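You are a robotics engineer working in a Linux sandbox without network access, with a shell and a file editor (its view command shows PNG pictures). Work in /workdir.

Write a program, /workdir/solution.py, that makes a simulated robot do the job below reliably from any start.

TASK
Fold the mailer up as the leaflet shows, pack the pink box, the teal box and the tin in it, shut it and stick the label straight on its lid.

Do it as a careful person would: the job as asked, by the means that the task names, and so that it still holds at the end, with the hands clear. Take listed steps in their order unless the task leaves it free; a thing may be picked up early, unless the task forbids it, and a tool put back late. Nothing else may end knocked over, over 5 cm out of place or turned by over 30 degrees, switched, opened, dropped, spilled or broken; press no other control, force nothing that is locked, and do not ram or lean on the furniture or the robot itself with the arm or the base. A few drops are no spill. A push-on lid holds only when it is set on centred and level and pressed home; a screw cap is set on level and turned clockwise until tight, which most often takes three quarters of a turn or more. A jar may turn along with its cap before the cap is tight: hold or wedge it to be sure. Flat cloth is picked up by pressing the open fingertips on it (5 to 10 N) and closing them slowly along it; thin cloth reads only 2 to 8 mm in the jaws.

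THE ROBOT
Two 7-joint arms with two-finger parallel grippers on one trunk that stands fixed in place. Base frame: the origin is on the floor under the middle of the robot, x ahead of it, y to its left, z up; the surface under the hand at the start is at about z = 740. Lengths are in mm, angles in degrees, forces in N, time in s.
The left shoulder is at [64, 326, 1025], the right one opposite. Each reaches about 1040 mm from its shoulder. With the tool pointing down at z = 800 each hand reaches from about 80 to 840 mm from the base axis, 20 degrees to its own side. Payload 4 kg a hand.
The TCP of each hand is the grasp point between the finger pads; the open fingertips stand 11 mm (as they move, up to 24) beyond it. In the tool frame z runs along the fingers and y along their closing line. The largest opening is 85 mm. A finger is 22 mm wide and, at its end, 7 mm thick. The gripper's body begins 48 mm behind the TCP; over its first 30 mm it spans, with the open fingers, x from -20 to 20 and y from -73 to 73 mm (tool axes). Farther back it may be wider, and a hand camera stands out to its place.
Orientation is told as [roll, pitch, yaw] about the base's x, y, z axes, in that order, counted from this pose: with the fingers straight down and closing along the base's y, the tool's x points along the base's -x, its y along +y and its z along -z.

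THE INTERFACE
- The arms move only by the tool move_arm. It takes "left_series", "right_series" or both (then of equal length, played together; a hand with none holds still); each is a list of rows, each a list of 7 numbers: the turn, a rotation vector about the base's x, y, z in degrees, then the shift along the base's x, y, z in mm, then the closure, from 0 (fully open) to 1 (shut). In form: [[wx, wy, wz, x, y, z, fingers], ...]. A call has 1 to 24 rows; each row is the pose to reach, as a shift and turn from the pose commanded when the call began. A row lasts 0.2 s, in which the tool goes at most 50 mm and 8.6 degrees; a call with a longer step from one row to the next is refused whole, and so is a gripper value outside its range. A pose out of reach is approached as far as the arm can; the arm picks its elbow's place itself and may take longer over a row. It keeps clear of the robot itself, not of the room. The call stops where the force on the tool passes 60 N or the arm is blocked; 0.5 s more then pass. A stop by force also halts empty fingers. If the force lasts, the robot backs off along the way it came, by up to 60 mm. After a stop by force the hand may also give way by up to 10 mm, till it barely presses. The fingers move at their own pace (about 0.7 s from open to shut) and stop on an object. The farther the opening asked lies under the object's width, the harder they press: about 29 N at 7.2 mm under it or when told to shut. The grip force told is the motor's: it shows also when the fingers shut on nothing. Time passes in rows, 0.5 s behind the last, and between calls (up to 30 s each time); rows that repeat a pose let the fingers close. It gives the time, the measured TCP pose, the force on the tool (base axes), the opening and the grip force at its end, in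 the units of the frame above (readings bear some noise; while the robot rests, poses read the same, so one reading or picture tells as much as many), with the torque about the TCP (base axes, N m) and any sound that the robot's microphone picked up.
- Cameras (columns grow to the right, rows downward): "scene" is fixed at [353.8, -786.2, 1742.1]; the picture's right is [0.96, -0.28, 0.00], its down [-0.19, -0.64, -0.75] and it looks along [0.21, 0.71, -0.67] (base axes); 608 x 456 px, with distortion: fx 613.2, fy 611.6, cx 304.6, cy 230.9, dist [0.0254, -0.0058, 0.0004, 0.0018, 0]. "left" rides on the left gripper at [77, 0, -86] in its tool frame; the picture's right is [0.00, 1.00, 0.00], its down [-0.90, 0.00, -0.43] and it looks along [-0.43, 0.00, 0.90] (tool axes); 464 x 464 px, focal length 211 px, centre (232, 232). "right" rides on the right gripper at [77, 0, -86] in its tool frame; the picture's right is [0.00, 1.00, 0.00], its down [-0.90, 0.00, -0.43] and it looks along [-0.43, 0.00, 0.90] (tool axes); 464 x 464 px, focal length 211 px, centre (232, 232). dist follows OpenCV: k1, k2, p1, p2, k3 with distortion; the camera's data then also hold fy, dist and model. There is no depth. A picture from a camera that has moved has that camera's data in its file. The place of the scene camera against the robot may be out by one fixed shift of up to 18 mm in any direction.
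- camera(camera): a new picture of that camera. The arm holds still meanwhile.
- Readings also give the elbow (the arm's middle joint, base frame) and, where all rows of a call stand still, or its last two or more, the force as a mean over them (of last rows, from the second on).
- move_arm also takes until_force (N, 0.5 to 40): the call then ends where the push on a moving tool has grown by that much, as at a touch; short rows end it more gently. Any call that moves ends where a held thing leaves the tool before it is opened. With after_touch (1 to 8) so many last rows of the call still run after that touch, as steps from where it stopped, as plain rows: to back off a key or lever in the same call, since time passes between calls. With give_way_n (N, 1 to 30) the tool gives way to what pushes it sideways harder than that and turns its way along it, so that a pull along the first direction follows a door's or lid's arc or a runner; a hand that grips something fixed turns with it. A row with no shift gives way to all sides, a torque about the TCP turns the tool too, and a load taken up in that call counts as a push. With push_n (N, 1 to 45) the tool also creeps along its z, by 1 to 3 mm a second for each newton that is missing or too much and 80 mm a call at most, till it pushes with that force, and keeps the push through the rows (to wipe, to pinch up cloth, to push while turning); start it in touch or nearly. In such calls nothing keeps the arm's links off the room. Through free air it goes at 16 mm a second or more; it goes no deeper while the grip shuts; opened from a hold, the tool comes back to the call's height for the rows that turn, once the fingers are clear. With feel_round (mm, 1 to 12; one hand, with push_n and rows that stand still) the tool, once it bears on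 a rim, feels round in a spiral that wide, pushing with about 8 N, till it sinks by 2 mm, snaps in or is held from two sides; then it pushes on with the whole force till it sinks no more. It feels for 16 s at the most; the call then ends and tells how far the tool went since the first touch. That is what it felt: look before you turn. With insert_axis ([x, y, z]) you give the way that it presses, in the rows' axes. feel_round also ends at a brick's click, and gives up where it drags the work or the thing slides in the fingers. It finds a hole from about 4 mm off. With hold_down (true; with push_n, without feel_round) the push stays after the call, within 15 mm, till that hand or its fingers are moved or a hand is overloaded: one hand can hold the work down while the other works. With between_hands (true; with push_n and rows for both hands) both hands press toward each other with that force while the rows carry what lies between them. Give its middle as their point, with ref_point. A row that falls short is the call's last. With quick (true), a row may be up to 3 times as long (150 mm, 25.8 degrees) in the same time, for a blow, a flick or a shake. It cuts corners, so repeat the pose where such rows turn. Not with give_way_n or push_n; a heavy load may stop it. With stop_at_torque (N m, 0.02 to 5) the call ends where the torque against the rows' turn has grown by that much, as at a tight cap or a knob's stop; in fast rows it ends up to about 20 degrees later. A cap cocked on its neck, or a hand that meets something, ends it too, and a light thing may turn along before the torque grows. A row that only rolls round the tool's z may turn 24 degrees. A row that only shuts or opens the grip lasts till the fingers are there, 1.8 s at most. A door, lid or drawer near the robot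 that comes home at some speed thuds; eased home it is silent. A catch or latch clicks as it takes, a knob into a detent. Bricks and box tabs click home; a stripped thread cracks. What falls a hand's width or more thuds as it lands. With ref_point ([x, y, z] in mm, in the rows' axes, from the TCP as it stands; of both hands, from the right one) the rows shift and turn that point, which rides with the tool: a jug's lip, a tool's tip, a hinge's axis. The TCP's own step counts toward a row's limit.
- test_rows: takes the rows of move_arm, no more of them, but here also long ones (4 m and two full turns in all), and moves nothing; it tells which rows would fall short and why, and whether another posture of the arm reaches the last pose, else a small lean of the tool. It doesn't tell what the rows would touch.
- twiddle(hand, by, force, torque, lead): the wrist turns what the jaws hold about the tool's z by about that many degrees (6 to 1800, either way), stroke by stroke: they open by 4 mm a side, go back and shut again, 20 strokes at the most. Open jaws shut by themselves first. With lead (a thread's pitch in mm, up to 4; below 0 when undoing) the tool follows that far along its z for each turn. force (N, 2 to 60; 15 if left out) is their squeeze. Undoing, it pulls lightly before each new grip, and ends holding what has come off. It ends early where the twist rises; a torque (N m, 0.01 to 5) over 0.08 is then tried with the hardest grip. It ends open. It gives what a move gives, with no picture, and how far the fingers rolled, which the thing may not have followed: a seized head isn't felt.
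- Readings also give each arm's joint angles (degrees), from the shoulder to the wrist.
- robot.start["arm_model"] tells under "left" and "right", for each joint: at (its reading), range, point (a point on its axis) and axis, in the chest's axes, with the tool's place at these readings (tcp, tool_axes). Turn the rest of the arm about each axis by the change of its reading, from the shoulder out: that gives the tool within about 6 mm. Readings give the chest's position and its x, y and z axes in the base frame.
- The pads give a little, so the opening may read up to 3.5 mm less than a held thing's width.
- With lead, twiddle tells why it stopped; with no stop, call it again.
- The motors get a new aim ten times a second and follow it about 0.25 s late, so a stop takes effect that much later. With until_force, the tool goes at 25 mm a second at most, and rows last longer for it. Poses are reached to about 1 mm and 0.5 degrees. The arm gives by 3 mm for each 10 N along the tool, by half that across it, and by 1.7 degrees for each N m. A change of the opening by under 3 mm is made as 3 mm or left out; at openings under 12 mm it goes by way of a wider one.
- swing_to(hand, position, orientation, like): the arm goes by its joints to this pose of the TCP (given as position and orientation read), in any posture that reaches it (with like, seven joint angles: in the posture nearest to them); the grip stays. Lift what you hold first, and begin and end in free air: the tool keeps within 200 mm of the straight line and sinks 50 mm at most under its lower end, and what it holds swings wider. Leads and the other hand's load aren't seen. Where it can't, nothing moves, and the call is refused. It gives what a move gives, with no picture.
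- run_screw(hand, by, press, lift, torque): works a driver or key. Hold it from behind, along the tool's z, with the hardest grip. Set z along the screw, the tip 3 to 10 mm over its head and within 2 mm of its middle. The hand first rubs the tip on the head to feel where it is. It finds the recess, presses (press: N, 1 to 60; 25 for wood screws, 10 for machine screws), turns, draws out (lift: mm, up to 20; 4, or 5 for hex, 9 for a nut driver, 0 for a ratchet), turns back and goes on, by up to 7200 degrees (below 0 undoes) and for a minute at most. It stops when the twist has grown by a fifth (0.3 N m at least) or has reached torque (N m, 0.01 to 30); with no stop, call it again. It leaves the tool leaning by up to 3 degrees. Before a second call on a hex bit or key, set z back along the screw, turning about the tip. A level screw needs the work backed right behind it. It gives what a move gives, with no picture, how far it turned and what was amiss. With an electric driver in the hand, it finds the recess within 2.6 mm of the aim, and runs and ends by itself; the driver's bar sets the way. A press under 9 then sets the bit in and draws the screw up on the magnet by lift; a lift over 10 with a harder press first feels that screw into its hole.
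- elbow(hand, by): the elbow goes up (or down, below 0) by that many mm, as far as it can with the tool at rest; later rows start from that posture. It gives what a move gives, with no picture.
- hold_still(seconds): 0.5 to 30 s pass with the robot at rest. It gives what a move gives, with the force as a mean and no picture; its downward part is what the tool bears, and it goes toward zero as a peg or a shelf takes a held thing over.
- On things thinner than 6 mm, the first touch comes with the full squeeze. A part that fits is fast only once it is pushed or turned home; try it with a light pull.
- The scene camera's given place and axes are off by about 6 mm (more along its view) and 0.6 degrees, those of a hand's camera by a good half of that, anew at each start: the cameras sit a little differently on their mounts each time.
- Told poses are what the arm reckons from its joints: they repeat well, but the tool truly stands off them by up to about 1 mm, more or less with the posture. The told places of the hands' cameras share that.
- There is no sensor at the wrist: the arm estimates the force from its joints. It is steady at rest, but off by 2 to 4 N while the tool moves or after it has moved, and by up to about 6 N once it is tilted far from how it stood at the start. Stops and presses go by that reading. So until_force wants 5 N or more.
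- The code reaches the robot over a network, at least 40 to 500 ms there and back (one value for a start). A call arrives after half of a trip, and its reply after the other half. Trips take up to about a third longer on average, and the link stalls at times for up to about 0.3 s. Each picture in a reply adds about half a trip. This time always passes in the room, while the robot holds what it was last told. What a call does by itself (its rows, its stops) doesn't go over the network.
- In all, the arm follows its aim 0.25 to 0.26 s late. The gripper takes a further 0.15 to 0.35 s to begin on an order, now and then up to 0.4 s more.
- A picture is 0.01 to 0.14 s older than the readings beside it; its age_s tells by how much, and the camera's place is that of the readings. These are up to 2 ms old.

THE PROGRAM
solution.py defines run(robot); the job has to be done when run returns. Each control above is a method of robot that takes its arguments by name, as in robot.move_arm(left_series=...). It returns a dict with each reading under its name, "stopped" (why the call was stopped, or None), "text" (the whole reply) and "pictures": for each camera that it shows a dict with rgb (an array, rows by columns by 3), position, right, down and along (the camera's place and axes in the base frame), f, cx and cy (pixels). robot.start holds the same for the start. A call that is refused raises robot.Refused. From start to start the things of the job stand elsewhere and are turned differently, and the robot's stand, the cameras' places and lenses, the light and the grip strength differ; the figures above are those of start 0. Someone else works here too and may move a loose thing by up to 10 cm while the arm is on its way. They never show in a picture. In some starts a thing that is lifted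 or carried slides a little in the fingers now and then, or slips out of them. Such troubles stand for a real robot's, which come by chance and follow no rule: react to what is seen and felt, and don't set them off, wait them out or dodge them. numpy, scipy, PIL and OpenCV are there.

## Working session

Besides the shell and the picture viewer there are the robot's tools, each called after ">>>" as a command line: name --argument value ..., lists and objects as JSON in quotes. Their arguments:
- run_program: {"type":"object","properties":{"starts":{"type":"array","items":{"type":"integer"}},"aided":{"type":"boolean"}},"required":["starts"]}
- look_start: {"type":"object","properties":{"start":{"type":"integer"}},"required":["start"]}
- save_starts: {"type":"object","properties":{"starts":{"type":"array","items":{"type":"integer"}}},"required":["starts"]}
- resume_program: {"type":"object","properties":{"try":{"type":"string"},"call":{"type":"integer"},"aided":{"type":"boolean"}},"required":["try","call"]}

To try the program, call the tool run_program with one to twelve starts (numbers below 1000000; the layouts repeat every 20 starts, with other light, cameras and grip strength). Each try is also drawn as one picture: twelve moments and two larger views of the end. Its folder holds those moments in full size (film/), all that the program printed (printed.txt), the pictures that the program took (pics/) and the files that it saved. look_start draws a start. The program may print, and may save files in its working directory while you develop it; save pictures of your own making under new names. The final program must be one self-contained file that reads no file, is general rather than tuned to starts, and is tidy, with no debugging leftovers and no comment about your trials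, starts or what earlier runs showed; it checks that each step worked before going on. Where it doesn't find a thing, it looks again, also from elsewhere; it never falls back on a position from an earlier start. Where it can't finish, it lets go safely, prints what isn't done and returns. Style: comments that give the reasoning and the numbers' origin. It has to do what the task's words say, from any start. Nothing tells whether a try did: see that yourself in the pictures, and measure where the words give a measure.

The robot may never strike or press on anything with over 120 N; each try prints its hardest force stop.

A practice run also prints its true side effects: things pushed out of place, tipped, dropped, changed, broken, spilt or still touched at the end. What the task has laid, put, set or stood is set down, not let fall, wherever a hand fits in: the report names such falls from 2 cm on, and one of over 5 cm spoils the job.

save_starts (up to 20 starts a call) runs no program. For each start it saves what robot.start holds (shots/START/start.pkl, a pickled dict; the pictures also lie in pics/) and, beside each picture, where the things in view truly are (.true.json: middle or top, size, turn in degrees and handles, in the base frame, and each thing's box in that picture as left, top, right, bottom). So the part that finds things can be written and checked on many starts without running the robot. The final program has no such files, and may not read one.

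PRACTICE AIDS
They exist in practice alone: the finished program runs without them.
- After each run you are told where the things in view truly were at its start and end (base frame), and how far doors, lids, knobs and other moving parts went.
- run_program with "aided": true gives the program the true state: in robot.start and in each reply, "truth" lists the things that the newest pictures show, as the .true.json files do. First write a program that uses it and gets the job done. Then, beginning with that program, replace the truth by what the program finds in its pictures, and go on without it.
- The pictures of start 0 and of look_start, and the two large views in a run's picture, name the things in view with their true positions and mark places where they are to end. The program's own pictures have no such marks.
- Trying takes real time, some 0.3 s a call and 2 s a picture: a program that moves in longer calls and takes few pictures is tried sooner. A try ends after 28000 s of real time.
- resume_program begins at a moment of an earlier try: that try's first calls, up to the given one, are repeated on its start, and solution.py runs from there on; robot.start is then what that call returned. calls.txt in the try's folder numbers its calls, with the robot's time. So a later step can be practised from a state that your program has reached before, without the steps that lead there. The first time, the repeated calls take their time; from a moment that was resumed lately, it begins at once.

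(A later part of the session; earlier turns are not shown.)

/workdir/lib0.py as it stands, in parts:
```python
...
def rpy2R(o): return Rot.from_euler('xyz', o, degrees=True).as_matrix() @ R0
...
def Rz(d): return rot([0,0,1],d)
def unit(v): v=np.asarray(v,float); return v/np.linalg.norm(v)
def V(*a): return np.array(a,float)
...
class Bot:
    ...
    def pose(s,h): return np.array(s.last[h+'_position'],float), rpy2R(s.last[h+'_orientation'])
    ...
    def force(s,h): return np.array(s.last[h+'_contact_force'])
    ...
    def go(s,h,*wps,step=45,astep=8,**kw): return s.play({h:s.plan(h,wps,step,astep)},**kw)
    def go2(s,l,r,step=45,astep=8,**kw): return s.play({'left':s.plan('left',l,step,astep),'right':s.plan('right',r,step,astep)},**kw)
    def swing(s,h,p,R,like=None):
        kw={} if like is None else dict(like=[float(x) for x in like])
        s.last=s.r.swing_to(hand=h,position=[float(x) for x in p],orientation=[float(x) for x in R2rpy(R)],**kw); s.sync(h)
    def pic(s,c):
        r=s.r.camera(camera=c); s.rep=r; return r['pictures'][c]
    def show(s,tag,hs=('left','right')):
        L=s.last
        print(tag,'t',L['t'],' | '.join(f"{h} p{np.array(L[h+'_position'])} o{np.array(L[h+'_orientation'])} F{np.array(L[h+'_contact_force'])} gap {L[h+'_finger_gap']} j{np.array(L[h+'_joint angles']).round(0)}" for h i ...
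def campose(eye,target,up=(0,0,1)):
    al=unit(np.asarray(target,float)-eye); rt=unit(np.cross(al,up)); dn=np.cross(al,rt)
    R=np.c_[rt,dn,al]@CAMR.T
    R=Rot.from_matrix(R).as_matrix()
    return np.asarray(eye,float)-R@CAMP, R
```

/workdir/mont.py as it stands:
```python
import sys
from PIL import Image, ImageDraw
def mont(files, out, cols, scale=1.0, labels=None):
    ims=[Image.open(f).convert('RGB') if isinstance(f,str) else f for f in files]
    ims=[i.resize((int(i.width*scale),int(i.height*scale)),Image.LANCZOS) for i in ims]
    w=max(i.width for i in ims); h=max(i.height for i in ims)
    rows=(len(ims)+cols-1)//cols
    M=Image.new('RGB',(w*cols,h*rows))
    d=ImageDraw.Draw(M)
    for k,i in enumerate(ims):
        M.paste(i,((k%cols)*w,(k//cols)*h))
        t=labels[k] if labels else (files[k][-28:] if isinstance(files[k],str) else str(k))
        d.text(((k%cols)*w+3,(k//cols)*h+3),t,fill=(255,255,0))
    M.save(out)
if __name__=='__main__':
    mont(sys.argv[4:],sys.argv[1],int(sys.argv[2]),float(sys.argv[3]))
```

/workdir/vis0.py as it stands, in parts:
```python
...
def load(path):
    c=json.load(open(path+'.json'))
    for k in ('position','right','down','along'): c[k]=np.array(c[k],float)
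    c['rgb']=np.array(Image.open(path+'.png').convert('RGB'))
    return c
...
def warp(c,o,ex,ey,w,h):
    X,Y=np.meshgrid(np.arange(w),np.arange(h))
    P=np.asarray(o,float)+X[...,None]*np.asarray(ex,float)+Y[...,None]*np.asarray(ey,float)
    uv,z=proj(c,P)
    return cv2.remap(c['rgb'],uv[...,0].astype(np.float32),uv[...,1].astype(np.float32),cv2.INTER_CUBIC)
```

View /workdir/v/leaf.png

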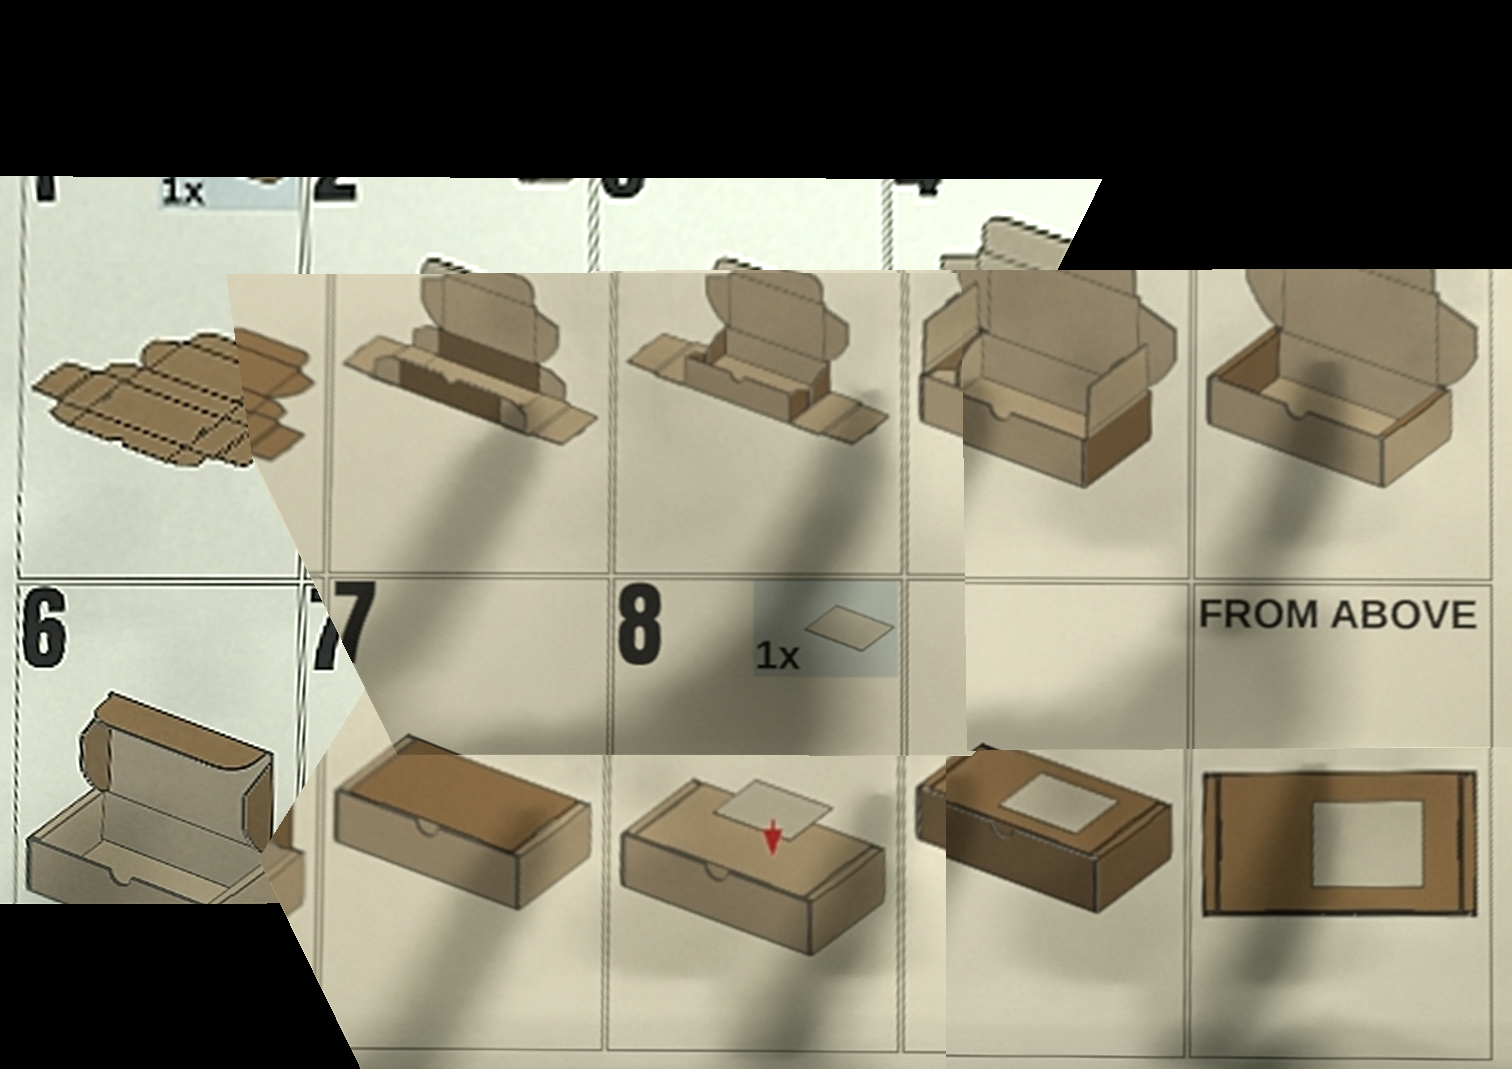

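```bash
cd /workdir; python3 -c "import mujoco" ; pip list 2>/dev/null | head -30; which gcc g++ cc; cat > exp/e3.py <<'E'
def run(robot):
    b=Bot(robot)
    # right hand as the model, left camera looks at it from the side
    P=V(480,-80,950)
    p,R=campose(P+V(0,270,60),P+V(0,0,95),up=(0,0,-1))
    b.go2([(V(480,330,1033),),(p,R)],[(P,rpy2R([0,0,0]),1.0)])
    for yaw,g in [(0,1),(-90,1),(-90,0),(-90,0.5)]:
        b.go('right',(P,rpy2R([0,0,yaw]),g),(),) if 0 else b.go('right',(P,rpy2R([0,0,yaw]),g),*[(None,)]*5)
        b.show('a'); b.pic('left')
    print([ (t['name']) for t in b.rep['truth']] if isinstance(b.rep['truth'],list) else b.rep['truth'])
E
cat lib0.py exp/e3.py > solution.py
```

```text
which: no gcc in (/usr/local/sbin:/usr/local/bin:/usr/sbin:/usr/bin:/sbin:/bin)
which: no g++ in (/usr/local/sbin:/usr/local/bin:/usr/sbin:/usr/bin:/sbin:/bin)
which: no cc in (/usr/local/sbin:/usr/local/bin:/usr/sbin:/usr/bin:/sbin:/bin)
```

>>> run_program --starts '[18]' --aided true

```text
start 18: the program ran to its end; ended at 17 s after 9 calls; force stops 0; side effects: none; picture: runs/005_start18/film.png
truly, at the start (base frame, mm): mailer middle [630.0, -2.0, 741.0], turned -86.0 degrees; pink box middle [584.0, 373.0, 752.0], turned -131.0 degrees; mailer inside top [634.0, -2.0, 743.0], turned -86.0 degrees; teal box middle [775.0, 326.0, 752.0], turned -16.0 degrees; tin middle [676.0, 306.0, 750.0], turned -158.0 degrees; label middle [673.0, -331.0, 816.0], turned -74.0 degrees; mailer right front ear middle [565.0, -118.0, 741.0], turned to -0.0 degrees (shut 90.0, open 0.0); mailer left inner wall middle [618.0, 170.0, 741.0], turned to 0.0 degrees (shut 90.0, open 0.0); mailer left front ear middle [550.0, 103.0, 741.0], turned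 to -0.0 degrees (shut 90.0, open 0.0); mailer left wall top middle [620.0, 143.0, 741.0], turned to 0.0 degrees (shut 90.0, open 0.0); mailer front wall middle [556.0, -7.0, 741.0], turned to 0.0 degrees (shut 90.0, open 0.0); mailer left outer wall middle [622.0, 115.0, 741.0], turned to -0.0 degrees (shut 90.0, open 0.0); mailer right outer wall middle [638.0, -120.0, 741.0], turned to -0.0 degrees (shut 90.0, open 0.0); mailer right wall top middle [640.0, -148.0, 741.0], turned to 0.0 degrees (shut 90.0, open 0.0); mailer right inner wall middle [642.0, -175.0, 741.0], turned to 0.0 degrees (shut 90.0, open 0.0); mailer left back ear middle [695.0, 114.0, 741.0], turned to 0.0 degrees (shut 90.0, open 0.0)
truly, at the end (base frame, mm): mailer middle [630.0, -2.0, 741.0], turned -86.0 degrees; pink box middle [584.0, 373.0, 752.0], turned -131.0 degrees; mailer inside top [634.0, -2.0, 743.0], turned -86.0 degrees; teal box middle [775.0, 326.0, 752.0], turned -16.0 degrees; tin middle [676.0, 306.0, 750.0], turned -158.0 degrees; label middle [673.0, -331.0, 816.0], turned -74.0 degrees; mailer right front ear middle [565.0, -118.0, 741.0], turned to -0.0 degrees (shut 90.0, open 0.0); mailer front wall middle [556.0, -7.0, 741.0], turned to 0.0 degrees (shut 90.0, open 0.0); mailer right outer wall middle [638.0, -120.0, 741.0], turned to -0.0 degrees (shut 90.0, open 0.0); mailer right wall top middle [640.0, -148.0, 741.0], turned to 0.0 degrees (shut 90.0, open 0.0); mailer right inner wall middle [642.0, -175.0, 741.0], turned to 0.0 degrees (shut 90.0, open 0.0); mailer left front ear middle [550.0, 103.0, 741.0], turned to -0.0 degrees (shut 90.0, open 0.0); mailer right back ear middle [710.0, -108.0, 741.0], turned to 0.0 degrees (shut 90.0, open 0.0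); mailer back wall middle [704.0, 3.0, 741.0], turned to -0.0 degrees (shut 90.0, open 0.0); mailer left outer wall middle [622.0, 115.0, 741.0], turned to -0.0 degrees (shut 90.0, open 0.0); mailer left wall top middle [620.0, 143.0, 741.0], turned to 0.0 degrees (shut 90.0, open 0.0)
truly, parts that move: mailer right front ear turns from 90 (shut) to 0 (open) degrees: -0 at the start, -0 to -0 on the way, -0 at the end; mailer left inner wall turns from 90 (shut) to 0 (open) degrees: 0 at the start, 0 to 0 on the way, 0 at the end; mailer left front ear turns from 90 (shut) to 0 (open) degrees: -0 at the start, -0 to -0 on the way, -0 at the end; mailer left wall top turns from 90 (shut) to 0 (open) degrees: 0 at the start, 0 to 0 on the way, 0 at the end; mailer front wall turns from 90 (shut) to 0 (open) degrees: 0 at the start, 0 to 0 on the way, 0 at the end; mailer left outer wall turns from 90 (shut) to 0 (open) degrees: -0 at the start, -0 to -0 on the way, -0 at the end; mailer right outer wall turns from 90 (shut) to 0 (open) degrees: -0 at the start, -0 to -0 on the way, -0 at the end; mailer right wall top turns from 90 (shut) to 0 (open) degrees: 0 at the start, 0 to 0 on the way, 0 at the end
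a t 6.4 left p[ 479.   108.4 1055. ] o[-12.9 -65.6 -70.1] F[ 4.  -1.7 -0.6] gap 85.2 j[ 174. -112.   -4.  111.   89.  117.  175.] | right p[479.8 -80.1 950.4] o[-0.2  0.  -0.1] F[0.5 0.  0.2] gap 0.0 j[ 10.  33. -34.  85.  19.  68. 133.]
a t 10.7 left p[ 479.   108.4 1055. ] o[-13.  -65.7 -70.1] F[ 5.3 -1.7 -0.9] gap 85.2 j[ 174. -112.   -4.  111.   89.  117.  175.] | right p[479.9 -79.8 950.2] o[ -0.1   0.  -90.2] F[-0.2 -0.1  0.4] gap 0.0 j[ 23.  30. -12.  86.   7.  65.  54.]
a t 13.6 left p[ 479.   108.4 1055. ] o[-13.  -65.7 -70.1] F[ 5.2 -1.9 -1. ] gap 85.2 j[ 174. -112.   -4.  111.   89.  117.  175.] | right p[479.9 -79.8 950.2] o[ -0.1   0.  -90.2] F[-0.2 -0.1  0.4] gap 85.2 j[ 23.  30. -12.  86.   7.  65.  54.]
a t 16.4 left p[ 479.   108.4 1055. ] o[-13.  -65.7 -70.1] F[ 5.2 -1.8 -1. ] gap 85.2 j[ 174. -112.   -4.  111.   89.  117.  175.] | right p[479.9 -79.8 950.2] o[ -0.1   0.  -90.2] F[-0.2 -0.1  0.4] gap 42.0 j[ 23.  30. -12.  86.   7.  65.  54.]
['mailer', 'pink box', 'mailer inside', 'teal box', 'tin', 'label', 'mailer right front ear', 'mailer front wall', 'mailer right outer wall', 'mailer right wall top', 'mailer right inner wall', 'mailer left front ear', 'mailer right back ear', 'mailer back wall', 'mailer left outer wall', 'mailer left wall top']
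```

```bash
cd /workdir; python3 - <<'E'
from vis0 import *
from mont import mont
import glob
d=sorted(glob.glob('runs/*'))[-1]
fs=sorted(glob.glob(d+'/pics/*left.png'))[1:]
ims=[]
k=2.0
for f in fs:
    c=load(f[:-4])
    im=warp(c,[480-120,-80,950+190],[1/k,0,0],[0,0,-1/k],int(240*k),int(230*k))
    im=(255*(im/255.)**0.55).astype(np.uint8)
    for x in range(-120,121,20):
        cv2.line(im,(int((x+120)*k),450),(int((x+120)*k),460),(255,0,0),1)
    for z in range(-40,191,20):
        cv2.line(im,(0,int((190-z)*k)),(8,int((190-z)*k)),(255,0,0),1); cv2.putText(im,str(z),(10,int((190-z)*k)+4),0,0.35,(255,0,0))
    ims.append(Image.fromarray(im))
mont(ims,'v/a.png',2)
E
```

```text
(no output)
```

View /workdir/v/a.png

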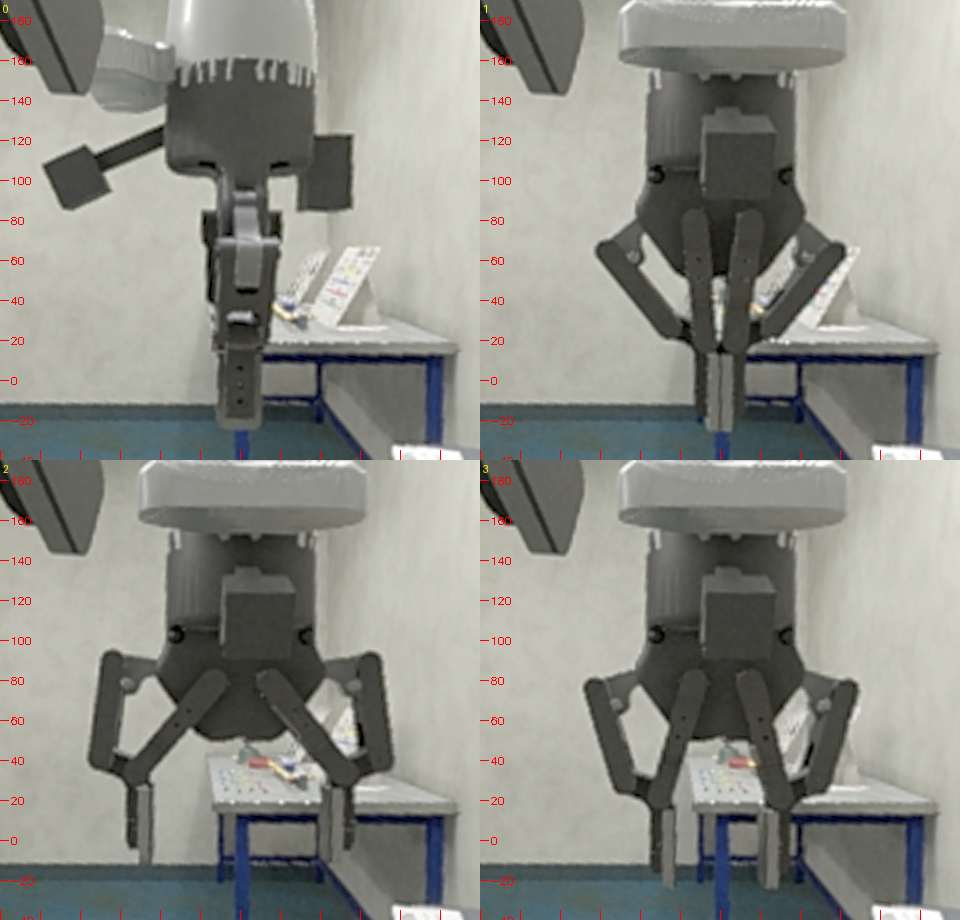

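```bash
cd /workdir; cat >> lib0.py <<'E'
def tool(z,x):
    z=unit(z); x=np.asarray(x,float); x=unit(x-(x@z)*z); return np.c_[x,np.cross(z,x),z]
def S(d): return np.sin(np.radians(d))
def C(d): return np.cos(np.radians(d))
def tipz(g):
    # fingertip beyond TCP: parallelogram link of 57 mm
    gap=85*(1-g); return 24-(np.sqrt(57**2-5**2)-np.sqrt(57**2-(5+gap/2*0.76)**2))
class Frame:
    def __init__(s,o,yaw): s.o=np.asarray(o,float); s.yaw=yaw; s.R=Rz(yaw)
    def p(s,*v): return s.o+s.R@(V(*v) if len(v)==3 else np.asarray(v[0],float))
    def inv(s,p): return s.R.T@(np.asarray(p,float)-s.o)
    def tip(s,t,Rm,g=1.0,off=(0,0,0)):
        R=s.R@Rm; return (s.p(t)-R@(V(0,0,tipz(g))+np.asarray(off,float)),R,g)
def truth(b,rep=None):
    return {t['name']:t for t in (rep or b.last)['truth']}
SH={'mailer front wall':'FW','mailer back wall':'BW','mailer lid':'LID','mailer tuck flap':'TK'}
for sd,c in (('left','l'),('right','r')):
    for n,k in (('front ear','FE'),('back ear','BE'),('outer wall','OW'),('wall top','WT'),('inner wall','IW'),('lid wing','WG')): SH[f'mailer {sd} {n}']=c+k
def st(b,tag,M=None,hs=('left','right')):
    T=truth(b) if 'truth' in b.last else {}
    s=f"{tag} t{b.last['t']:.0f} "
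    if 'mailer' in T: m=T['mailer']; s+=f"M{[int(x) for x in m['centre']]},{m['yaw']:.0f},{m['tilt']:.0f} "
    s+=' '.join(f"{SH[n]}={T[n]['now']:.0f}" for n in SH if n in T and abs(T[n]['now'])>=0.5)
    for h in hs:
        p,R=b.pose(h); t=p+R@V(0,0,tipz(1-b.last[h+'_finger_gap']/85))
        F=b.force(h)
        if M: t=M.inv(t); F=M.R.T@F
        s+=f" |{h[0]} {t} F{F.round(0)}"
    for k in b.last:
        if 'sound' in k or 'heard' in k: s+=f' {k}:{b.last[k]}'
    print(s)
def trueM(b):
    m=truth(b)['mailer']; return Frame([m['centre'][0],m['centre'][1],740],m['yaw'])
E
cat > exp/e4.py <<'E'
def run(robot):
    b=Bot(robot); M=trueM(b)
    RL=tool([S(35),0,-C(35)],[-1,0,0]); RR=tool([0,0,-1],[0,-1,0])
    b.go2([M.tip((-50,10,100),RL),M.tip((-50,10,20),RL)],[M.tip((45,-118,100),RR),M.tip((45,-118,12),RR)])
    b.show('a')
    b.go('left',M.tip((-50,10,0),RL),until_force=10); st(b,'hold',M); print(b.last['text'])
    b.go('right',M.tip((45,-118,-6),RR),until_force=5); st(b,'touch',M)
    b.go('right',M.tip((45,-118,0.7),RR)); st(b,'up',M)
    b.go('right',M.tip((45,-108,0.7),RR),step=4); st(b,'push',M)
    L=47.5
    for a in (6,12,20,30):
        b.go('right',M.tip((45,-49.5-11-L*C(a),0.7+L*S(a)),RR),step=4); st(b,'arc%d'%a,M,['right'])
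    b.pic('scene')
    def back(a):
        y=-49.5-11-1.5-(25/np.tan(np.radians(a)) if a>90 else 49*C(a))
        b.go('right',M.tip((45,y,26),RR),step=10); st(b,'push%d'%a,M,['right'])
        b.go('right',M.tip((45,-115,26),RR),step=20); st(b,'  rel',M,['right'])
    for a in (50,70,90,105,120): back(a)
    b.last=robot.hold_still(seconds=10); st(b,'wait',M,[])
    back(120); back(135)
    b.pic('scene')
E
cat lib0.py exp/e4.py > solution.py
```

```text
(no output)
```

>>> run_program --starts '[18]' --aided true

```text
start 18: the program ran to its end; ended at 45 s after 26 calls; force stops 0; side effects: none; picture: runs/006_start18/film.png
truly, at the start (base frame, mm): mailer middle [630.0, -2.0, 741.0], turned -86.0 degrees; pink box middle [584.0, 373.0, 752.0], turned -131.0 degrees; mailer inside top [634.0, -2.0, 743.0], turned -86.0 degrees; teal box middle [775.0, 326.0, 752.0], turned -16.0 degrees; tin middle [676.0, 306.0, 750.0], turned -158.0 degrees; label middle [673.0, -331.0, 816.0], turned -74.0 degrees; mailer right front ear middle [565.0, -118.0, 741.0], turned to -0.0 degrees (shut 90.0, open 0.0); mailer left inner wall middle [618.0, 170.0, 741.0], turned to 0.0 degrees (shut 90.0, open 0.0); mailer left front ear middle [550.0, 103.0, 741.0], turned to -0.0 degrees (shut 90.0, open 0.0); mailer left wall top middle [620.0, 143.0, 741.0], turned to 0.0 degrees (shut 90.0, open 0.0); mailer front wall middle [556.0, -7.0, 741.0], turned to 0.0 degrees (shut 90.0, open 0.0); mailer left outer wall middle [622.0, 115.0, 741.0], turned to -0.0 degrees (shut 90.0, open 0.0); mailer right outer wall middle [638.0, -120.0, 741.0], turned to -0.0 degrees (shut 90.0, open 0.0); mailer right wall top middle [640.0, -148.0, 741.0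], turned to 0.0 degrees (shut 90.0, open 0.0); mailer right inner wall middle [642.0, -175.0, 741.0], turned to 0.0 degrees (shut 90.0, open 0.0); mailer left back ear middle [695.0, 114.0, 741.0], turned to 0.0 degrees (shut 90.0, open 0.0)
truly, at the end (base frame, mm): mailer middle [632.0, -2.0, 742.0], turned -86.0 degrees; pink box middle [584.0, 373.0, 752.0], turned -131.0 degrees; mailer inside top [636.0, -2.0, 743.0], turned -86.0 degrees; teal box middle [775.0, 326.0, 752.0], turned -16.0 degrees; tin middle [676.0, 306.0, 750.0], turned -158.0 degrees; label middle [673.0, -331.0, 816.0], turned -74.0 degrees; mailer front wall middle [559.0, -7.0, 742.0], turned to -0.0 degrees (shut 90.0, open 0.0); mailer right front ear middle [568.0, -118.0, 742.0], turned to 0.0 degrees (shut 90.0, open 0.0); mailer left outer wall middle [623.0, 116.0, 742.0], turned to -0.0 degrees (shut 90.0, open 0.0); mailer left wall top middle [621.0, 143.0, 742.0], turned to -0.0 degrees (shut 90.0, open 0.0); mailer left front ear middle [552.0, 103.0, 742.0], turned to -0.0 degrees (shut 90.0, open 0.0); mailer right outer wall middle [641.0, -120.0, 742.0], turned to -0.0 degrees (shut 90.0, open 0.0); mailer left inner wall middle [619.0, 170.0, 742.0], turned to -0.0 degrees (shut 90.0, open 0.0); mailer right wall top middle [643.0, -148.0, 742.0], turned to -0.0 degrees (shut 90.0, open 0.0); mailer left back ear middle [696.0, 114.0, 742.0], turned to 0.0 degrees (shut 90.0, open 0.0); mailer right inner wall middle [645.0, -174.0, 742.0], turned to -0.0 degrees (shut 90.0, open 0.0)
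truly, parts that move: mailer right front ear turns from 90 (shut) to 0 (open) degrees: -0 at the start, -0 to -0 on the way, 0 at the end; mailer left inner wall turns from 90 (shut) to 0 (open) degrees: 0 at the start, 0 to 0 on the way, -0 at the end; mailer left front ear turns from 90 (shut) to 0 (open) degrees: -0 at the start, -0 to -0 on the way, -0 at the end; mailer left wall top turns from 90 (shut) to 0 (open) degrees: 0 at the start, 0 to 0 on the way, -0 at the end; mailer front wall turns from 90 (shut) to 0 (open) degrees: 0 at the start, 0 to 0 on the way, -0 at the end; mailer left outer wall turns from 90 (shut) to 0 (open) degrees: -0 at the start, -0 to -0 on the way, -0 at the end; mailer right outer wall turns from 90 (shut) to 0 (open) degrees: -0 at the start, -0 to -0 on the way, -0 at the end; mailer right wall top turns from 90 (shut) to 0 (open) degrees: 0 at the start, 0 to 0 on the way, -0 at the end
[3.2, -1.1, 1.2]
left_ft_torque: [0.16, 0.37, -0.17]
left_finger_gap: 0.0
left_grasp_force: 17.5
left_joint angles: [155.6, -95.4, 59.3, 93.0, 90.7, 93.9, 175.6]
left_elbow: [446.0, 495.0, 991.1]
right_position: [514.9, -54.5, 776.9]
right_orientation: [-0.1, 0.0, 4.1]
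right_contact_force: [0.0, -0.1, 0.2]
right_ft_torque: [-0.18, -0.01, -0.11]
right_finger_gap: 0.0
right_grasp_force: 16.6
right_joint angles: [15.2, 51.4, -27.9, 86.9, 29.1, 49.1, 130.6]
right_elbow: [376.9, -250.0, 1290.0]
left joints allow a turn about the tool's z of: [0.0, -350.0]
chest position: [-0.0, -0.1, 1024.9]
chest axes: [[1.0, 0.0, 0.0], [0.0, 1.0, 0.0], [0.0, 0.0, 1.0]]
STOPPED stopped in row 1 (right hand): the force on the tool changed by as much as was asked; the commanded pose now lies on the row's line, as far along as the tool got
touch t6 M[630, -2, 741],-86,0  |l [-109.7  -26.8  120.7] F[2. 3. 1.] |r [  45.9 -118.5   -0.2] F[ 0. -0.  3.]
up t7 M[630, -2, 741],-86,0  |l [-109.7  -26.8  120.7] F[2. 3. 1.] |r [  44.2 -118.4    1. ] F[-0. -0.  0.]
push t8 M[631, -2, 742],-86,0  |l [-109.7  -26.8  120.7] F[2. 3. 1.] |r [  44.1 -107.9    0.4] F[-1. -1.  1.]
arc6 t9 M[632, -2, 742],-86,0  |r [  43.9 -107.1    5.6] F[ 0. -0. -1.]
arc12 t10 M[632, -2, 742],-86,0  |r [  43.9 -106.4   10.7] F[ 1. -1. -1.]
arc20 t11 M[632, -2, 742],-86,0  |r [  44.2 -104.6   17.6] F[ 0.  0. -0.]
arc30 t13 M[632, -2, 742],-86,0  |r [  44.  -101.4   25. ] F[-0. -0. -0.]
push50 t14 M[632, -2, 742],-86,0  |r [ 43.9 -93.2  26. ] F[ 1. -1.  0.]
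  rel t15 M[632, -2, 742],-86,0  |r [  44.  -115.4   25.9] F[-0.  0.  0.]
push70 t16 M[632, -2, 742],-86,0  |r [ 44.2 -78.3  25.2] F[-1. -1. -0.]
  rel t17 M[632, -2, 742],-86,0  |r [  44.4 -114.9   26.4] F[ 0.  1. -1.]
push90 t19 M[632, -2, 742],-86,0  |r [ 44.5 -62.1  25.6] F[ 0. -2.  0.]
  rel t20 M[632, -2, 742],-86,0  |r [  43.7 -114.6   26.6] F[ 0.  2. -0.]
push105 t22 M[632, -2, 742],-86,0  |r [ 44.2 -55.1  25.9] F[ 0. -1.  1.]
  rel t24 M[632, -2, 742],-86,0  |r [  44.5 -114.4   25.7] F[0. 1. 1.]
push120 t26 M[632, -2, 742],-86,0  |r [ 44.7 -47.2  25.2] F[ 0. -1.  0.]
  rel t27 M[632, -2, 742],-86,0  |r [  44.3 -114.9   26.2] F[0. 1. 1.]
wait t38 M[632, -2, 742],-86,0 
push120 t40 M[632, -2, 742],-86,0  |r [ 44.5 -47.7  26.1] F[ 1. -0.  0.]
  rel t41 M[632, -2, 742],-86,0  |r [  44.2 -115.5   26.4] F[-1.  0.  0.]
push135 t44 M[632, -2, 742],-86,0  |r [ 44.3 -37.5  24.9] F[ 1. -1.  0.]
  rel t45 M[632, -2, 742],-86,0  |r [  43.9 -114.6   26.1] F[0. 2. 1.]
```

```bash
cd /workdir; cat > kin0.py <<'E'
class Arm:
    def __init__(s,start,h):
        m=start['arm_model'][h]; s.h=h
        s.at=np.array(m['at']); s.lo,s.hi=np.array(m['range']).T
        c=np.array(start['chest position']); A=np.array(start['chest axes']).T
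        s.pt=np.array(m['point'])@A.T+c; s.ax=np.array(m['axis'])@A.T; s.ax/=np.linalg.norm(s.ax,axis=1)[:,None]
        s.tcp=A@np.array(m['tcp'])+c; s.R=Rot.from_matrix(A@np.array(m['tool_axes']).T).as_matrix()
        s.K=[np.array([[0,-a[2],a[1]],[a[2],0,-a[0]],[-a[1],a[0],0]]) for a in s.ax]; s.K2=[k@k for k in s.K]
    def fk(s,q):
        R=np.eye(3); t=np.zeros(3); P=np.zeros((7,3)); A=np.zeros((7,3)); d=np.radians(np.asarray(q)-s.at)
        for i in range(7):
            P[i]=R@s.pt[i]+t; A[i]=R@s.ax[i]
            Ri=np.eye(3)+np.sin(d[i])*s.K[i]+(1-np.cos(d[i]))*s.K2[i]
            t=t+R@(s.pt[i]-Ri@s.pt[i]); R=R@Ri
        return R@s.tcp+t,R@s.R,P,A
    def ik(s,q,p,R,it=30,clip=True):
        q=np.array(q,float)
        for _ in range(it):
            p0,R_,P,A=s.fk(q)
            e=np.r_[(p-p0)/300,cv2.Rodrigues(R@R_.T)[0].ravel()]
            if np.abs(e).max()<2e-4: break
            J=np.vstack([np.cross(A,p0-P).T/300,A.T])
            dq=J.T@np.linalg.solve(J@J.T+1e-3*np.eye(6),e)
            q+=np.degrees(dq*min(1,0.4/np.abs(dq).max()))
            if clip: q=np.clip(q,s.lo,s.hi)
        return q,np.abs(e).max()
    def margin(s,q): return np.minimum(q-s.lo,s.hi-q)
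    def postures(s,p,R,n=60,seed=0):
        rng=np.random.default_rng(seed); out=[]
        for _ in range(n):
            q,e=s.ik(rng.uniform(s.lo,s.hi)*0.8,p,R,40)
            if e<1e-3: out.append(q)
        return out
E
cat > exp/e4.py <<'E'
def run(robot):
    b=Bot(robot); M=trueM(b)
    RL=tool([S(30),0,-C(30)],[0,-1,0]); RR=tool([0,0,-1],[0,-1,0])
    b.go2([M.tip((-60,10,100),RL),M.tip((-60,10,20),RL)],[M.tip((55,-118,100),RR),M.tip((55,-118,12),RR)])
    b.show('a')
    b.go('left',M.tip((-60,10,0),RL),until_force=10); st(b,'hold',M); b.go('left',M.tip((-60,10,-1),RL)); st(b,'hold',M)
    X=55
    b.go('right',M.tip((X,-118,0.7),RR),step=4); st(b,'up',M)
    b.go('right',M.tip((X,-108,0.7),RR),step=4); st(b,'push',M)
    L=47.5
    for a in (6,12,20,30):
        b.go('right',M.tip((X,-49.5-11-L*C(a),0.7+L*S(a)),RR),step=4); st(b,'arc%d'%a,M,['right'])
    b.pic('scene')
    if truth(b)['mailer front wall']['now']<10: return
    def back(a):
        y=-49.5-11-1.5-(25/np.tan(np.radians(a)) if a>90 else 49*C(a))
        b.go('right',M.tip((X,y,26),RR),step=10); st(b,'push%d'%a,M,['right'])
        b.go('right',M.tip((X,-115,26),RR),step=20); st(b,'  rel',M,[])
    for a in (50,70,90,105,120): back(a)
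    b.last=robot.hold_still(seconds=10); st(b,'wait',M,[])
    back(120); back(135)
    b.pic('scene')
E
cat lib0.py exp/e4.py > solution.py
```

```text
(no output)
```

>>> run_program --starts '[18]' --aided true

```text
start 18: the program ran to its end; ended at 12 s after 10 calls; force stops 0; side effects: rp mailer is still touched; picture: runs/007_start18/film.png
truly, at the start (base frame, mm): mailer middle [630.0, -2.0, 741.0], turned -86.0 degrees; pink box middle [584.0, 373.0, 752.0], turned -131.0 degrees; mailer inside top [634.0, -2.0, 743.0], turned -86.0 degrees; teal box middle [775.0, 326.0, 752.0], turned -16.0 degrees; tin middle [676.0, 306.0, 750.0], turned -158.0 degrees; label middle [673.0, -331.0, 816.0], turned -74.0 degrees; mailer right front ear middle [565.0, -118.0, 741.0], turned to -0.0 degrees (shut 90.0, open 0.0); mailer left inner wall middle [618.0, 170.0, 741.0], turned to 0.0 degrees (shut 90.0, open 0.0); mailer left front ear middle [550.0, 103.0, 741.0], turned to -0.0 degrees (shut 90.0, open 0.0); mailer left wall top middle [620.0, 143.0, 741.0], turned to 0.0 degrees (shut 90.0, open 0.0); mailer front wall middle [556.0, -7.0, 741.0], turned to 0.0 degrees (shut 90.0, open 0.0); mailer left outer wall middle [622.0, 115.0, 741.0], turned to -0.0 degrees (shut 90.0, open 0.0); mailer right outer wall middle [638.0, -120.0, 741.0], turned to -0.0 degrees (shut 90.0, open 0.0); mailer right wall top middle [640.0, -148.0, 741.0], turned to 0.0 degrees (shut 90.0, open 0.0); mailer right inner wall middle [642.0, -175.0, 741.0], turned to 0.0 degrees (shut 90.0, open 0.0); mailer left back ear middle [695.0, 114.0, 741.0], turned to 0.0 degrees (shut 90.0, open 0.0)
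truly, at the end (base frame, mm): mailer middle [631.0, -3.0, 741.0], turned -86.0 degrees; pink box middle [584.0, 373.0, 752.0], turned -131.0 degrees; mailer inside top [635.0, -2.0, 743.0], turned -86.0 degrees; teal box middle [775.0, 326.0, 752.0], turned -16.0 degrees; tin middle [676.0, 306.0, 750.0], turned -158.0 degrees; label middle [673.0, -331.0, 816.0], turned -74.0 degrees; mailer left outer wall middle [622.0, 115.0, 741.0], turned to 0.0 degrees (shut 90.0, open 0.0); mailer front wall middle [558.0, -8.0, 742.0], turned to 0.7 degrees (shut 90.0, open 0.0); mailer left back ear middle [695.0, 113.0, 741.0], turned to 0.0 degrees (shut 90.0, open 0.0); mailer left wall top middle [620.0, 143.0, 742.0], turned to -0.0 degrees (shut 90.0, open 0.0); mailer right front ear middle [567.0, -119.0, 742.0], turned to 0.0 degrees (shut 90.0, open 0.0); mailer left front ear middle [550.0, 103.0, 742.0], turned to 0.0 degrees (shut 90.0, open 0.0); mailer back wall middle [705.0, 3.0, 741.0], turned to 0.0 degrees (shut 90.0, open 0.0); mailer left inner wall middle [618.0, 170.0, 742.0], turned to -0.0 degrees (shut 90.0, open 0.0); mailer right outer wall middle [640.0, -120.0, 741.0], turned to -0.0 degrees (shut 90.0, open 0.0); mailer left lid wing middle [771.0, 107.0, 742.0], turned to -0.0 degrees (shut 90.0, open 0.0)
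truly, parts that move: mailer right front ear turns from 90 (shut) to 0 (open) degrees: -0 at the start, -0 to -0 on the way, 0 at the end; mailer left inner wall turns from 90 (shut) to 0 (open) degrees: 0 at the start, 0 to 0 on the way, -0 at the end; mailer left front ear turns from 90 (shut) to 0 (open) degrees: -0 at the start, -0 to -0 on the way, 0 at the end; mailer left wall top turns from 90 (shut) to 0 (open) degrees: 0 at the start, 0 to 0 on the way, -0 at the end; mailer front wall turns from 90 (shut) to 0 (open) degrees: 0 at the start, 0 to 0.7 on the way, 0.7 at the end; mailer left outer wall turns from 90 (shut) to 0 (open) degrees: -0 at the start, -0 to -0 on the way, 0 at the end; mailer right outer wall turns from 90 (shut) to 0 (open) degrees: -0 at the start, -0 to -0 on the way, -0 at the end; mailer right wall top turns from 90 (shut) to 0 (open) degrees: 0 at the start, 0 to 0 on the way, 0 at the end
a t 2.5 left p[635.1  69.9 781.2] o[-29.9   0.2   3.8] F[ 4.4 -2.7 -0.7] gap 0.0 j[157. -84.  97.  79.  65.  59. 126.] | right p[515.7 -64.9 776.4] o[0.2 0.1 4. ] F[-0.5 -0.5  0.6] gap 0.0 j[ 14.  51. -28.  88.  29.  48. 132.]
hold t4 M[630, -2, 741],-86,0  |l [-59.6  10.    4. ] F[-0.  1.  7.] |r [  54.7 -118.6   12.6] F[ 1. -1.  1.]
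hold t5 M[630, -3, 741],-86,0  |l [-59.5  10.2   3.8] F[-0.  1.  8.] |r [  54.7 -118.6   12.6] F[ 1. -1.  1.]
up t6 M[630, -3, 741],-86,0  |l [-59.5  10.2   3.8] F[-0.  1.  9.] |r [  54.9 -118.3    0.8] F[-0. -0.  1.]
push t7 M[631, -3, 741],-86,0  |l [-59.4  10.4   3.9] F[-0.  1.  8.] |r [  54.9 -108.9    0.8] F[ 1. -2.  1.]
arc6 t8 M[631, -3, 741],-86,0 FW=1 |r [  54.8 -108.2    5.9] F[1. 0. 0.]
arc12 t10 M[631, -3, 741],-86,0 FW=1 |r [  54.7 -107.    11. ] F[ 1.  0. -1.]
arc20 t10 M[631, -3, 741],-86,0 FW=1 |r [  54.6 -105.2   17.8] F[ 1. -1. -1.]
arc30 t12 M[631, -3, 741],-86,0 FW=1 |r [  54.9 -101.6   24.8] F[ 0. -1. -0.]
```

```bash
cd /workdir; cat lib0.py kin0.py > L.py; python3 - <<'E'
from L import *
import pickle
s=pickle.load(open('shots/18/start.pkl','rb'))
A=Arm(s,'left'); M=Frame([630,-2,740],-86)
print(A.at)
for nm,R in (('cam out',tool([S(30),0,-C(30)],[-1,0,0])),('cam in',tool([S(45),0,-C(45)],[1,0,0]))):
    p,R,g=M.tip((-50,0,0),R,0)
    Q=A.postures(p,R,100)
    Q.sort(key=lambda q:-A.margin(q).min())
    print(nm)
    for q in Q[:40:4]: print(q.round(0),A.margin(q).min().round(0),A.fk(q)[2][3].round(0))
for i in range(20):
    s=pickle.load(open(f'shots/{i}/start.pkl','rb')); print(i,np.round(s['left_joint angles']),np.round(s['right_joint angles']),np.round(s['left_position']),np.round(s['right_position']),np.round(s['chest position']))
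E
```

```text
[138.  -48.   83.1  93.2  47.6  93.  125. ]
cam out
[  5.  59. -14.  79. -29.  38. -83.] 66.0 [ 419.  305. 1243.]
[ 12.  58.  -1.  80. -44.  42. -73.] 65.0 [ 410.  262. 1249.]
[ 19.  58.  13.  80. -57.  49. -66.] 65.0 [ 400.  218. 1246.]
[ 31.  62.  35.  81. -75.  62. -59.] 55.0 [ 383.  144. 1219.]
[ -12.   70.  -50.   78.   28.   37. -124.] 51.0 [ 443.  417. 1176.]
[ 36.  65.  46.  81. -82.  70. -57.] 47.0 [ 376.  110. 1196.]
[ -16.   76.  -63.   78. -132.  -43.   44.] 43.0 [ 450.  449. 1131.]
[ 40.  69.  55.  81. -89.  76. -56.] 41.0 [ 370.   85. 1170.]
[ -14.   73.  -57.   78. -141.  -40.   49.] 34.0 [ 447.  436. 1153.]
[-146.  -66. -133.   79.  -82.   72.  -57.] 29.0 [ 374.  102. 1189.]
cam in
[  5.  62.  -1.  83. 115. -49. -49.] 60.0 [ 430.  300. 1222.]
[ -4.  64. -18.  82. -49.  40. 123.] 52.0 [ 436.  362. 1212.]
[-21.  78. -56.  81.  18.  31.  74.] 48.0 [ 439.  488. 1119.]
[-24.  82. -64.  81.  34.  34.  63.] 44.0 [ 437.  506. 1088.]
[ 19.  64.  24.  83. -83.  65. 137.] 38.0 [ 420.  211. 1208.]
[-26.  92. -80.  81.  58.  44.  48.] 34.0 [ 432.  527. 1018.]
[  32.   72.   50.   84. -100.   85.  136.] 32.0 [ 405.  123. 1150.]
[-149.  -75. -124.   81. -102.   90.  135.] 26.0 [ 401.  105. 1129.]
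[-26. 104. -98.  81.  78.  58.  39.] 22.0 [422. 523. 931.]
[158. -74. 130.  84.   5.  30.  86.] 17.0 [ 440.  467. 1145.]
0 [133. -47.  80.  95.  46.  94. 127.] [ 19.  22. -20.  76.   7.  83. 142.] [ 459.  291. 1033.] [ 452.  -84. 1068.] [   0.   -0. 1025.]
1 [ -4.  20. -22.  85.   7.  77. 161.] [ -8.  18. -44.  85.  13.  82. 143.] [ 487.  241. 1040.] [ 430. -163. 1074.] [   0.   -0. 1025.]
2 [-38.  36. -72.  81.  34.  87. 149.] [ -5.  19. -44.  83.  14.  83. 141.] [ 508.  318. 1050.] [ 434. -151. 1078.] [   0.   -0. 1025.]
3 [-27.  42. -74.  79.  40.  87. 137.] [  3.  22. -38.  80.  13.  82. 139.] [ 527.  246. 1022.] [ 444. -120. 1066.] [   0.   -0. 1025.]
4 [-32.  48. -72.  79.  45.  85. 142.] [  1.  22. -39.  85.  14.  78. 140.] [562. 305. 978.] [ 441. -129. 1046.] [   0.   -0. 1025.]
5 [  47.   18.   73.   96.  -17.   79. -152.] [ 33.  16. -12.  85.   3.  80. 135.] [ 434.  380. 1054.] [ 373.  -49. 1065.] [  -0.    0. 1025.]
6 [-54.  36. -92.  92.  36.  90. 141.] [ -3.  20. -40.  86.  13.  79. 142.] [ 433.  329. 1064.] [ 436. -147. 1055.] [  -0.    0. 1025.]
7 [ -4.  23. -28.  79.  11.  80. 155.] [-18.  37. -53.  81.  30.  76. 144.] [ 500.  211. 1051.] [ 537. -230.  985.] [  -0.   -0. 1025.]
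8 [-31.  26. -59.  88.  23.  79. 150.] [-21.  31. -55.  86.  26.  76. 143.] [ 473.  268. 1039.] [ 496. -223. 1007.] [   0.   -0. 1025.]
9 [-12.  32. -49.  82.  24.  77. 142.] [-17.  31. -53.  83.  25.  78. 143.] [ 510.  186. 1008.] [ 502. -208. 1017.] [   0.    0. 1024.]
10 [-53.  38. -92.  93.  38.  89. 138.] [  6.  36. -34.  74.  20.  76. 140.] [ 436.  325. 1051.] [ 532. -109.  987.] [  -0.   -0. 1025.]
11 [-39.  25. -68.  85.  24.  86. 151.] [ 12.  36. -27.  70.  16.  78. 142.] [ 460.  288. 1077.] [536. -89. 994.] [   0.   -0. 1025.]
12 [ -5.  19. -24.  81.   8.  82. 161.] [-10.  30. -47.  78.  22.  81. 144.] [ 487.  242. 1070.] [ 511. -185. 1032.] [   0.    0. 1025.]
13 [-14.  32. -51.  84.  26.  75. 141.] [  0.  21. -40.  80.  13.  84. 140.] [507. 196. 995.] [ 440. -131. 1077.] [   0.   -0. 1025.]
14 [-19.  23. -41.  92.  16.  71. 155.] [  0.  32. -34.  80.  18.  73. 144.] [ 478.  257. 1001.] [ 521. -153.  986.] [   0.   -0. 1025.]
15 [ -5.  32. -41.  81.  22.  74. 142.] [-25.  30. -58.  89.  27.  75. 144.] [516. 166. 990.] [ 488. -241. 1003.] [  -0.   -0. 1025.]
16 [  2.  31. -34.  74.  17.  79. 144.] [-11.  30. -49.  76.  22.  84. 144.] [ 524.  143. 1022.] [ 509. -190. 1050.] [   0.   -0. 1025.]
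17 [-28.  34. -54.  84.  28.  76. 152.] [ -1.  30. -37.  75.  18.  80. 145.] [528. 298. 995.] [ 520. -158. 1028.] [   0.   -0. 1025.]
18 [138. -48.  83.  93.  48.  93. 125.] [  2.  21. -36.  86.  12.  78. 141.] [ 473.  268. 1022.] [ 440. -133. 1044.] [  -0.   -0. 1025.]
19 [-27.  26. -58.  82.  22.  84. 149.] [-14.  33. -50.  86.  26.  74. 141.] [ 481.  253. 1069.] [ 507. -196.  985.] [   0.    0. 1025.]
```

```bash
cd /workdir; cat >> kin0.py <<'E'
def natural(A,p,R,flip=False):
    best=None
    for j7 in (-120,0,120):
        for j5,j6 in (((0,50),) if not flip else ((120,-50),(-120,-50))):
            q,e=A.ik([0,45,0,80,j5,j6,j7],p,R,40)
            if e<1e-3 and (best is None or A.margin(q).min()>A.margin(best).min()): best=q
    return best
def swingn(b,h,w,like=None,flip=False):
    A=Arm(b.r.start,h)
    q=natural(A,w[0],w[1],flip) if like is None else like
    b.swing(h,w[0],w[1],q); print('swing',h,None if q is None else np.round(q),np.round(b.last[h+'_joint angles']))
E
cat > exp/e4.py <<'E'
def run(robot):
    b=Bot(robot); M=trueM(b)
    RL=tool([S(30),0,-C(30)],[-1,0,0]); RR=tool([0,0,-1],[0,-1,0])
    swingn(b,'left',M.tip((-60,0,250),RL,0))
    b.go2([M.tip((-50,0,100),RL,0.15),M.tip((-50,0,20),RL,0.15)],[M.tip((55,-118,100),RR),M.tip((55,-118,12),RR)])
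    b.show('a')
    b.go('left',M.tip((-50,0,2),RL,0.15),step=5); st(b,'hold',M)
    X=55
    b.go('right',M.tip((X,-118,0.7),RR),step=4); st(b,'up',M)
    b.go('right',M.tip((X,-107.5,0.7),RR),step=4); st(b,'push',M)
    L=47
    for a in (6,12,20,30):
        b.go('right',M.tip((X,-49.5-11-L*C(a),0.7+L*S(a)),RR),step=4); st(b,'arc%d'%a,M,['right'])
    b.pic('scene')
    if truth(b)['mailer front wall']['now']<10: return
    def back(a):
        y=-49.5-11-1.5-(25/np.tan(np.radians(a)) if a>90 else 49*C(a))
        b.go('right',M.tip((X,y,26),RR),step=10); st(b,'push%d'%a,M,['right'])
        b.go('right',M.tip((X,-115,26),RR),step=20); st(b,'  rel',M,[])
    for a in (50,70,90,105,120): back(a)
    b.last=robot.hold_still(seconds=10); st(b,'wait',M,[])
    back(120); back(135)
    b.pic('scene')
E
cat lib0.py kin0.py exp/e4.py > solution.py
```

```text
(no output)
```

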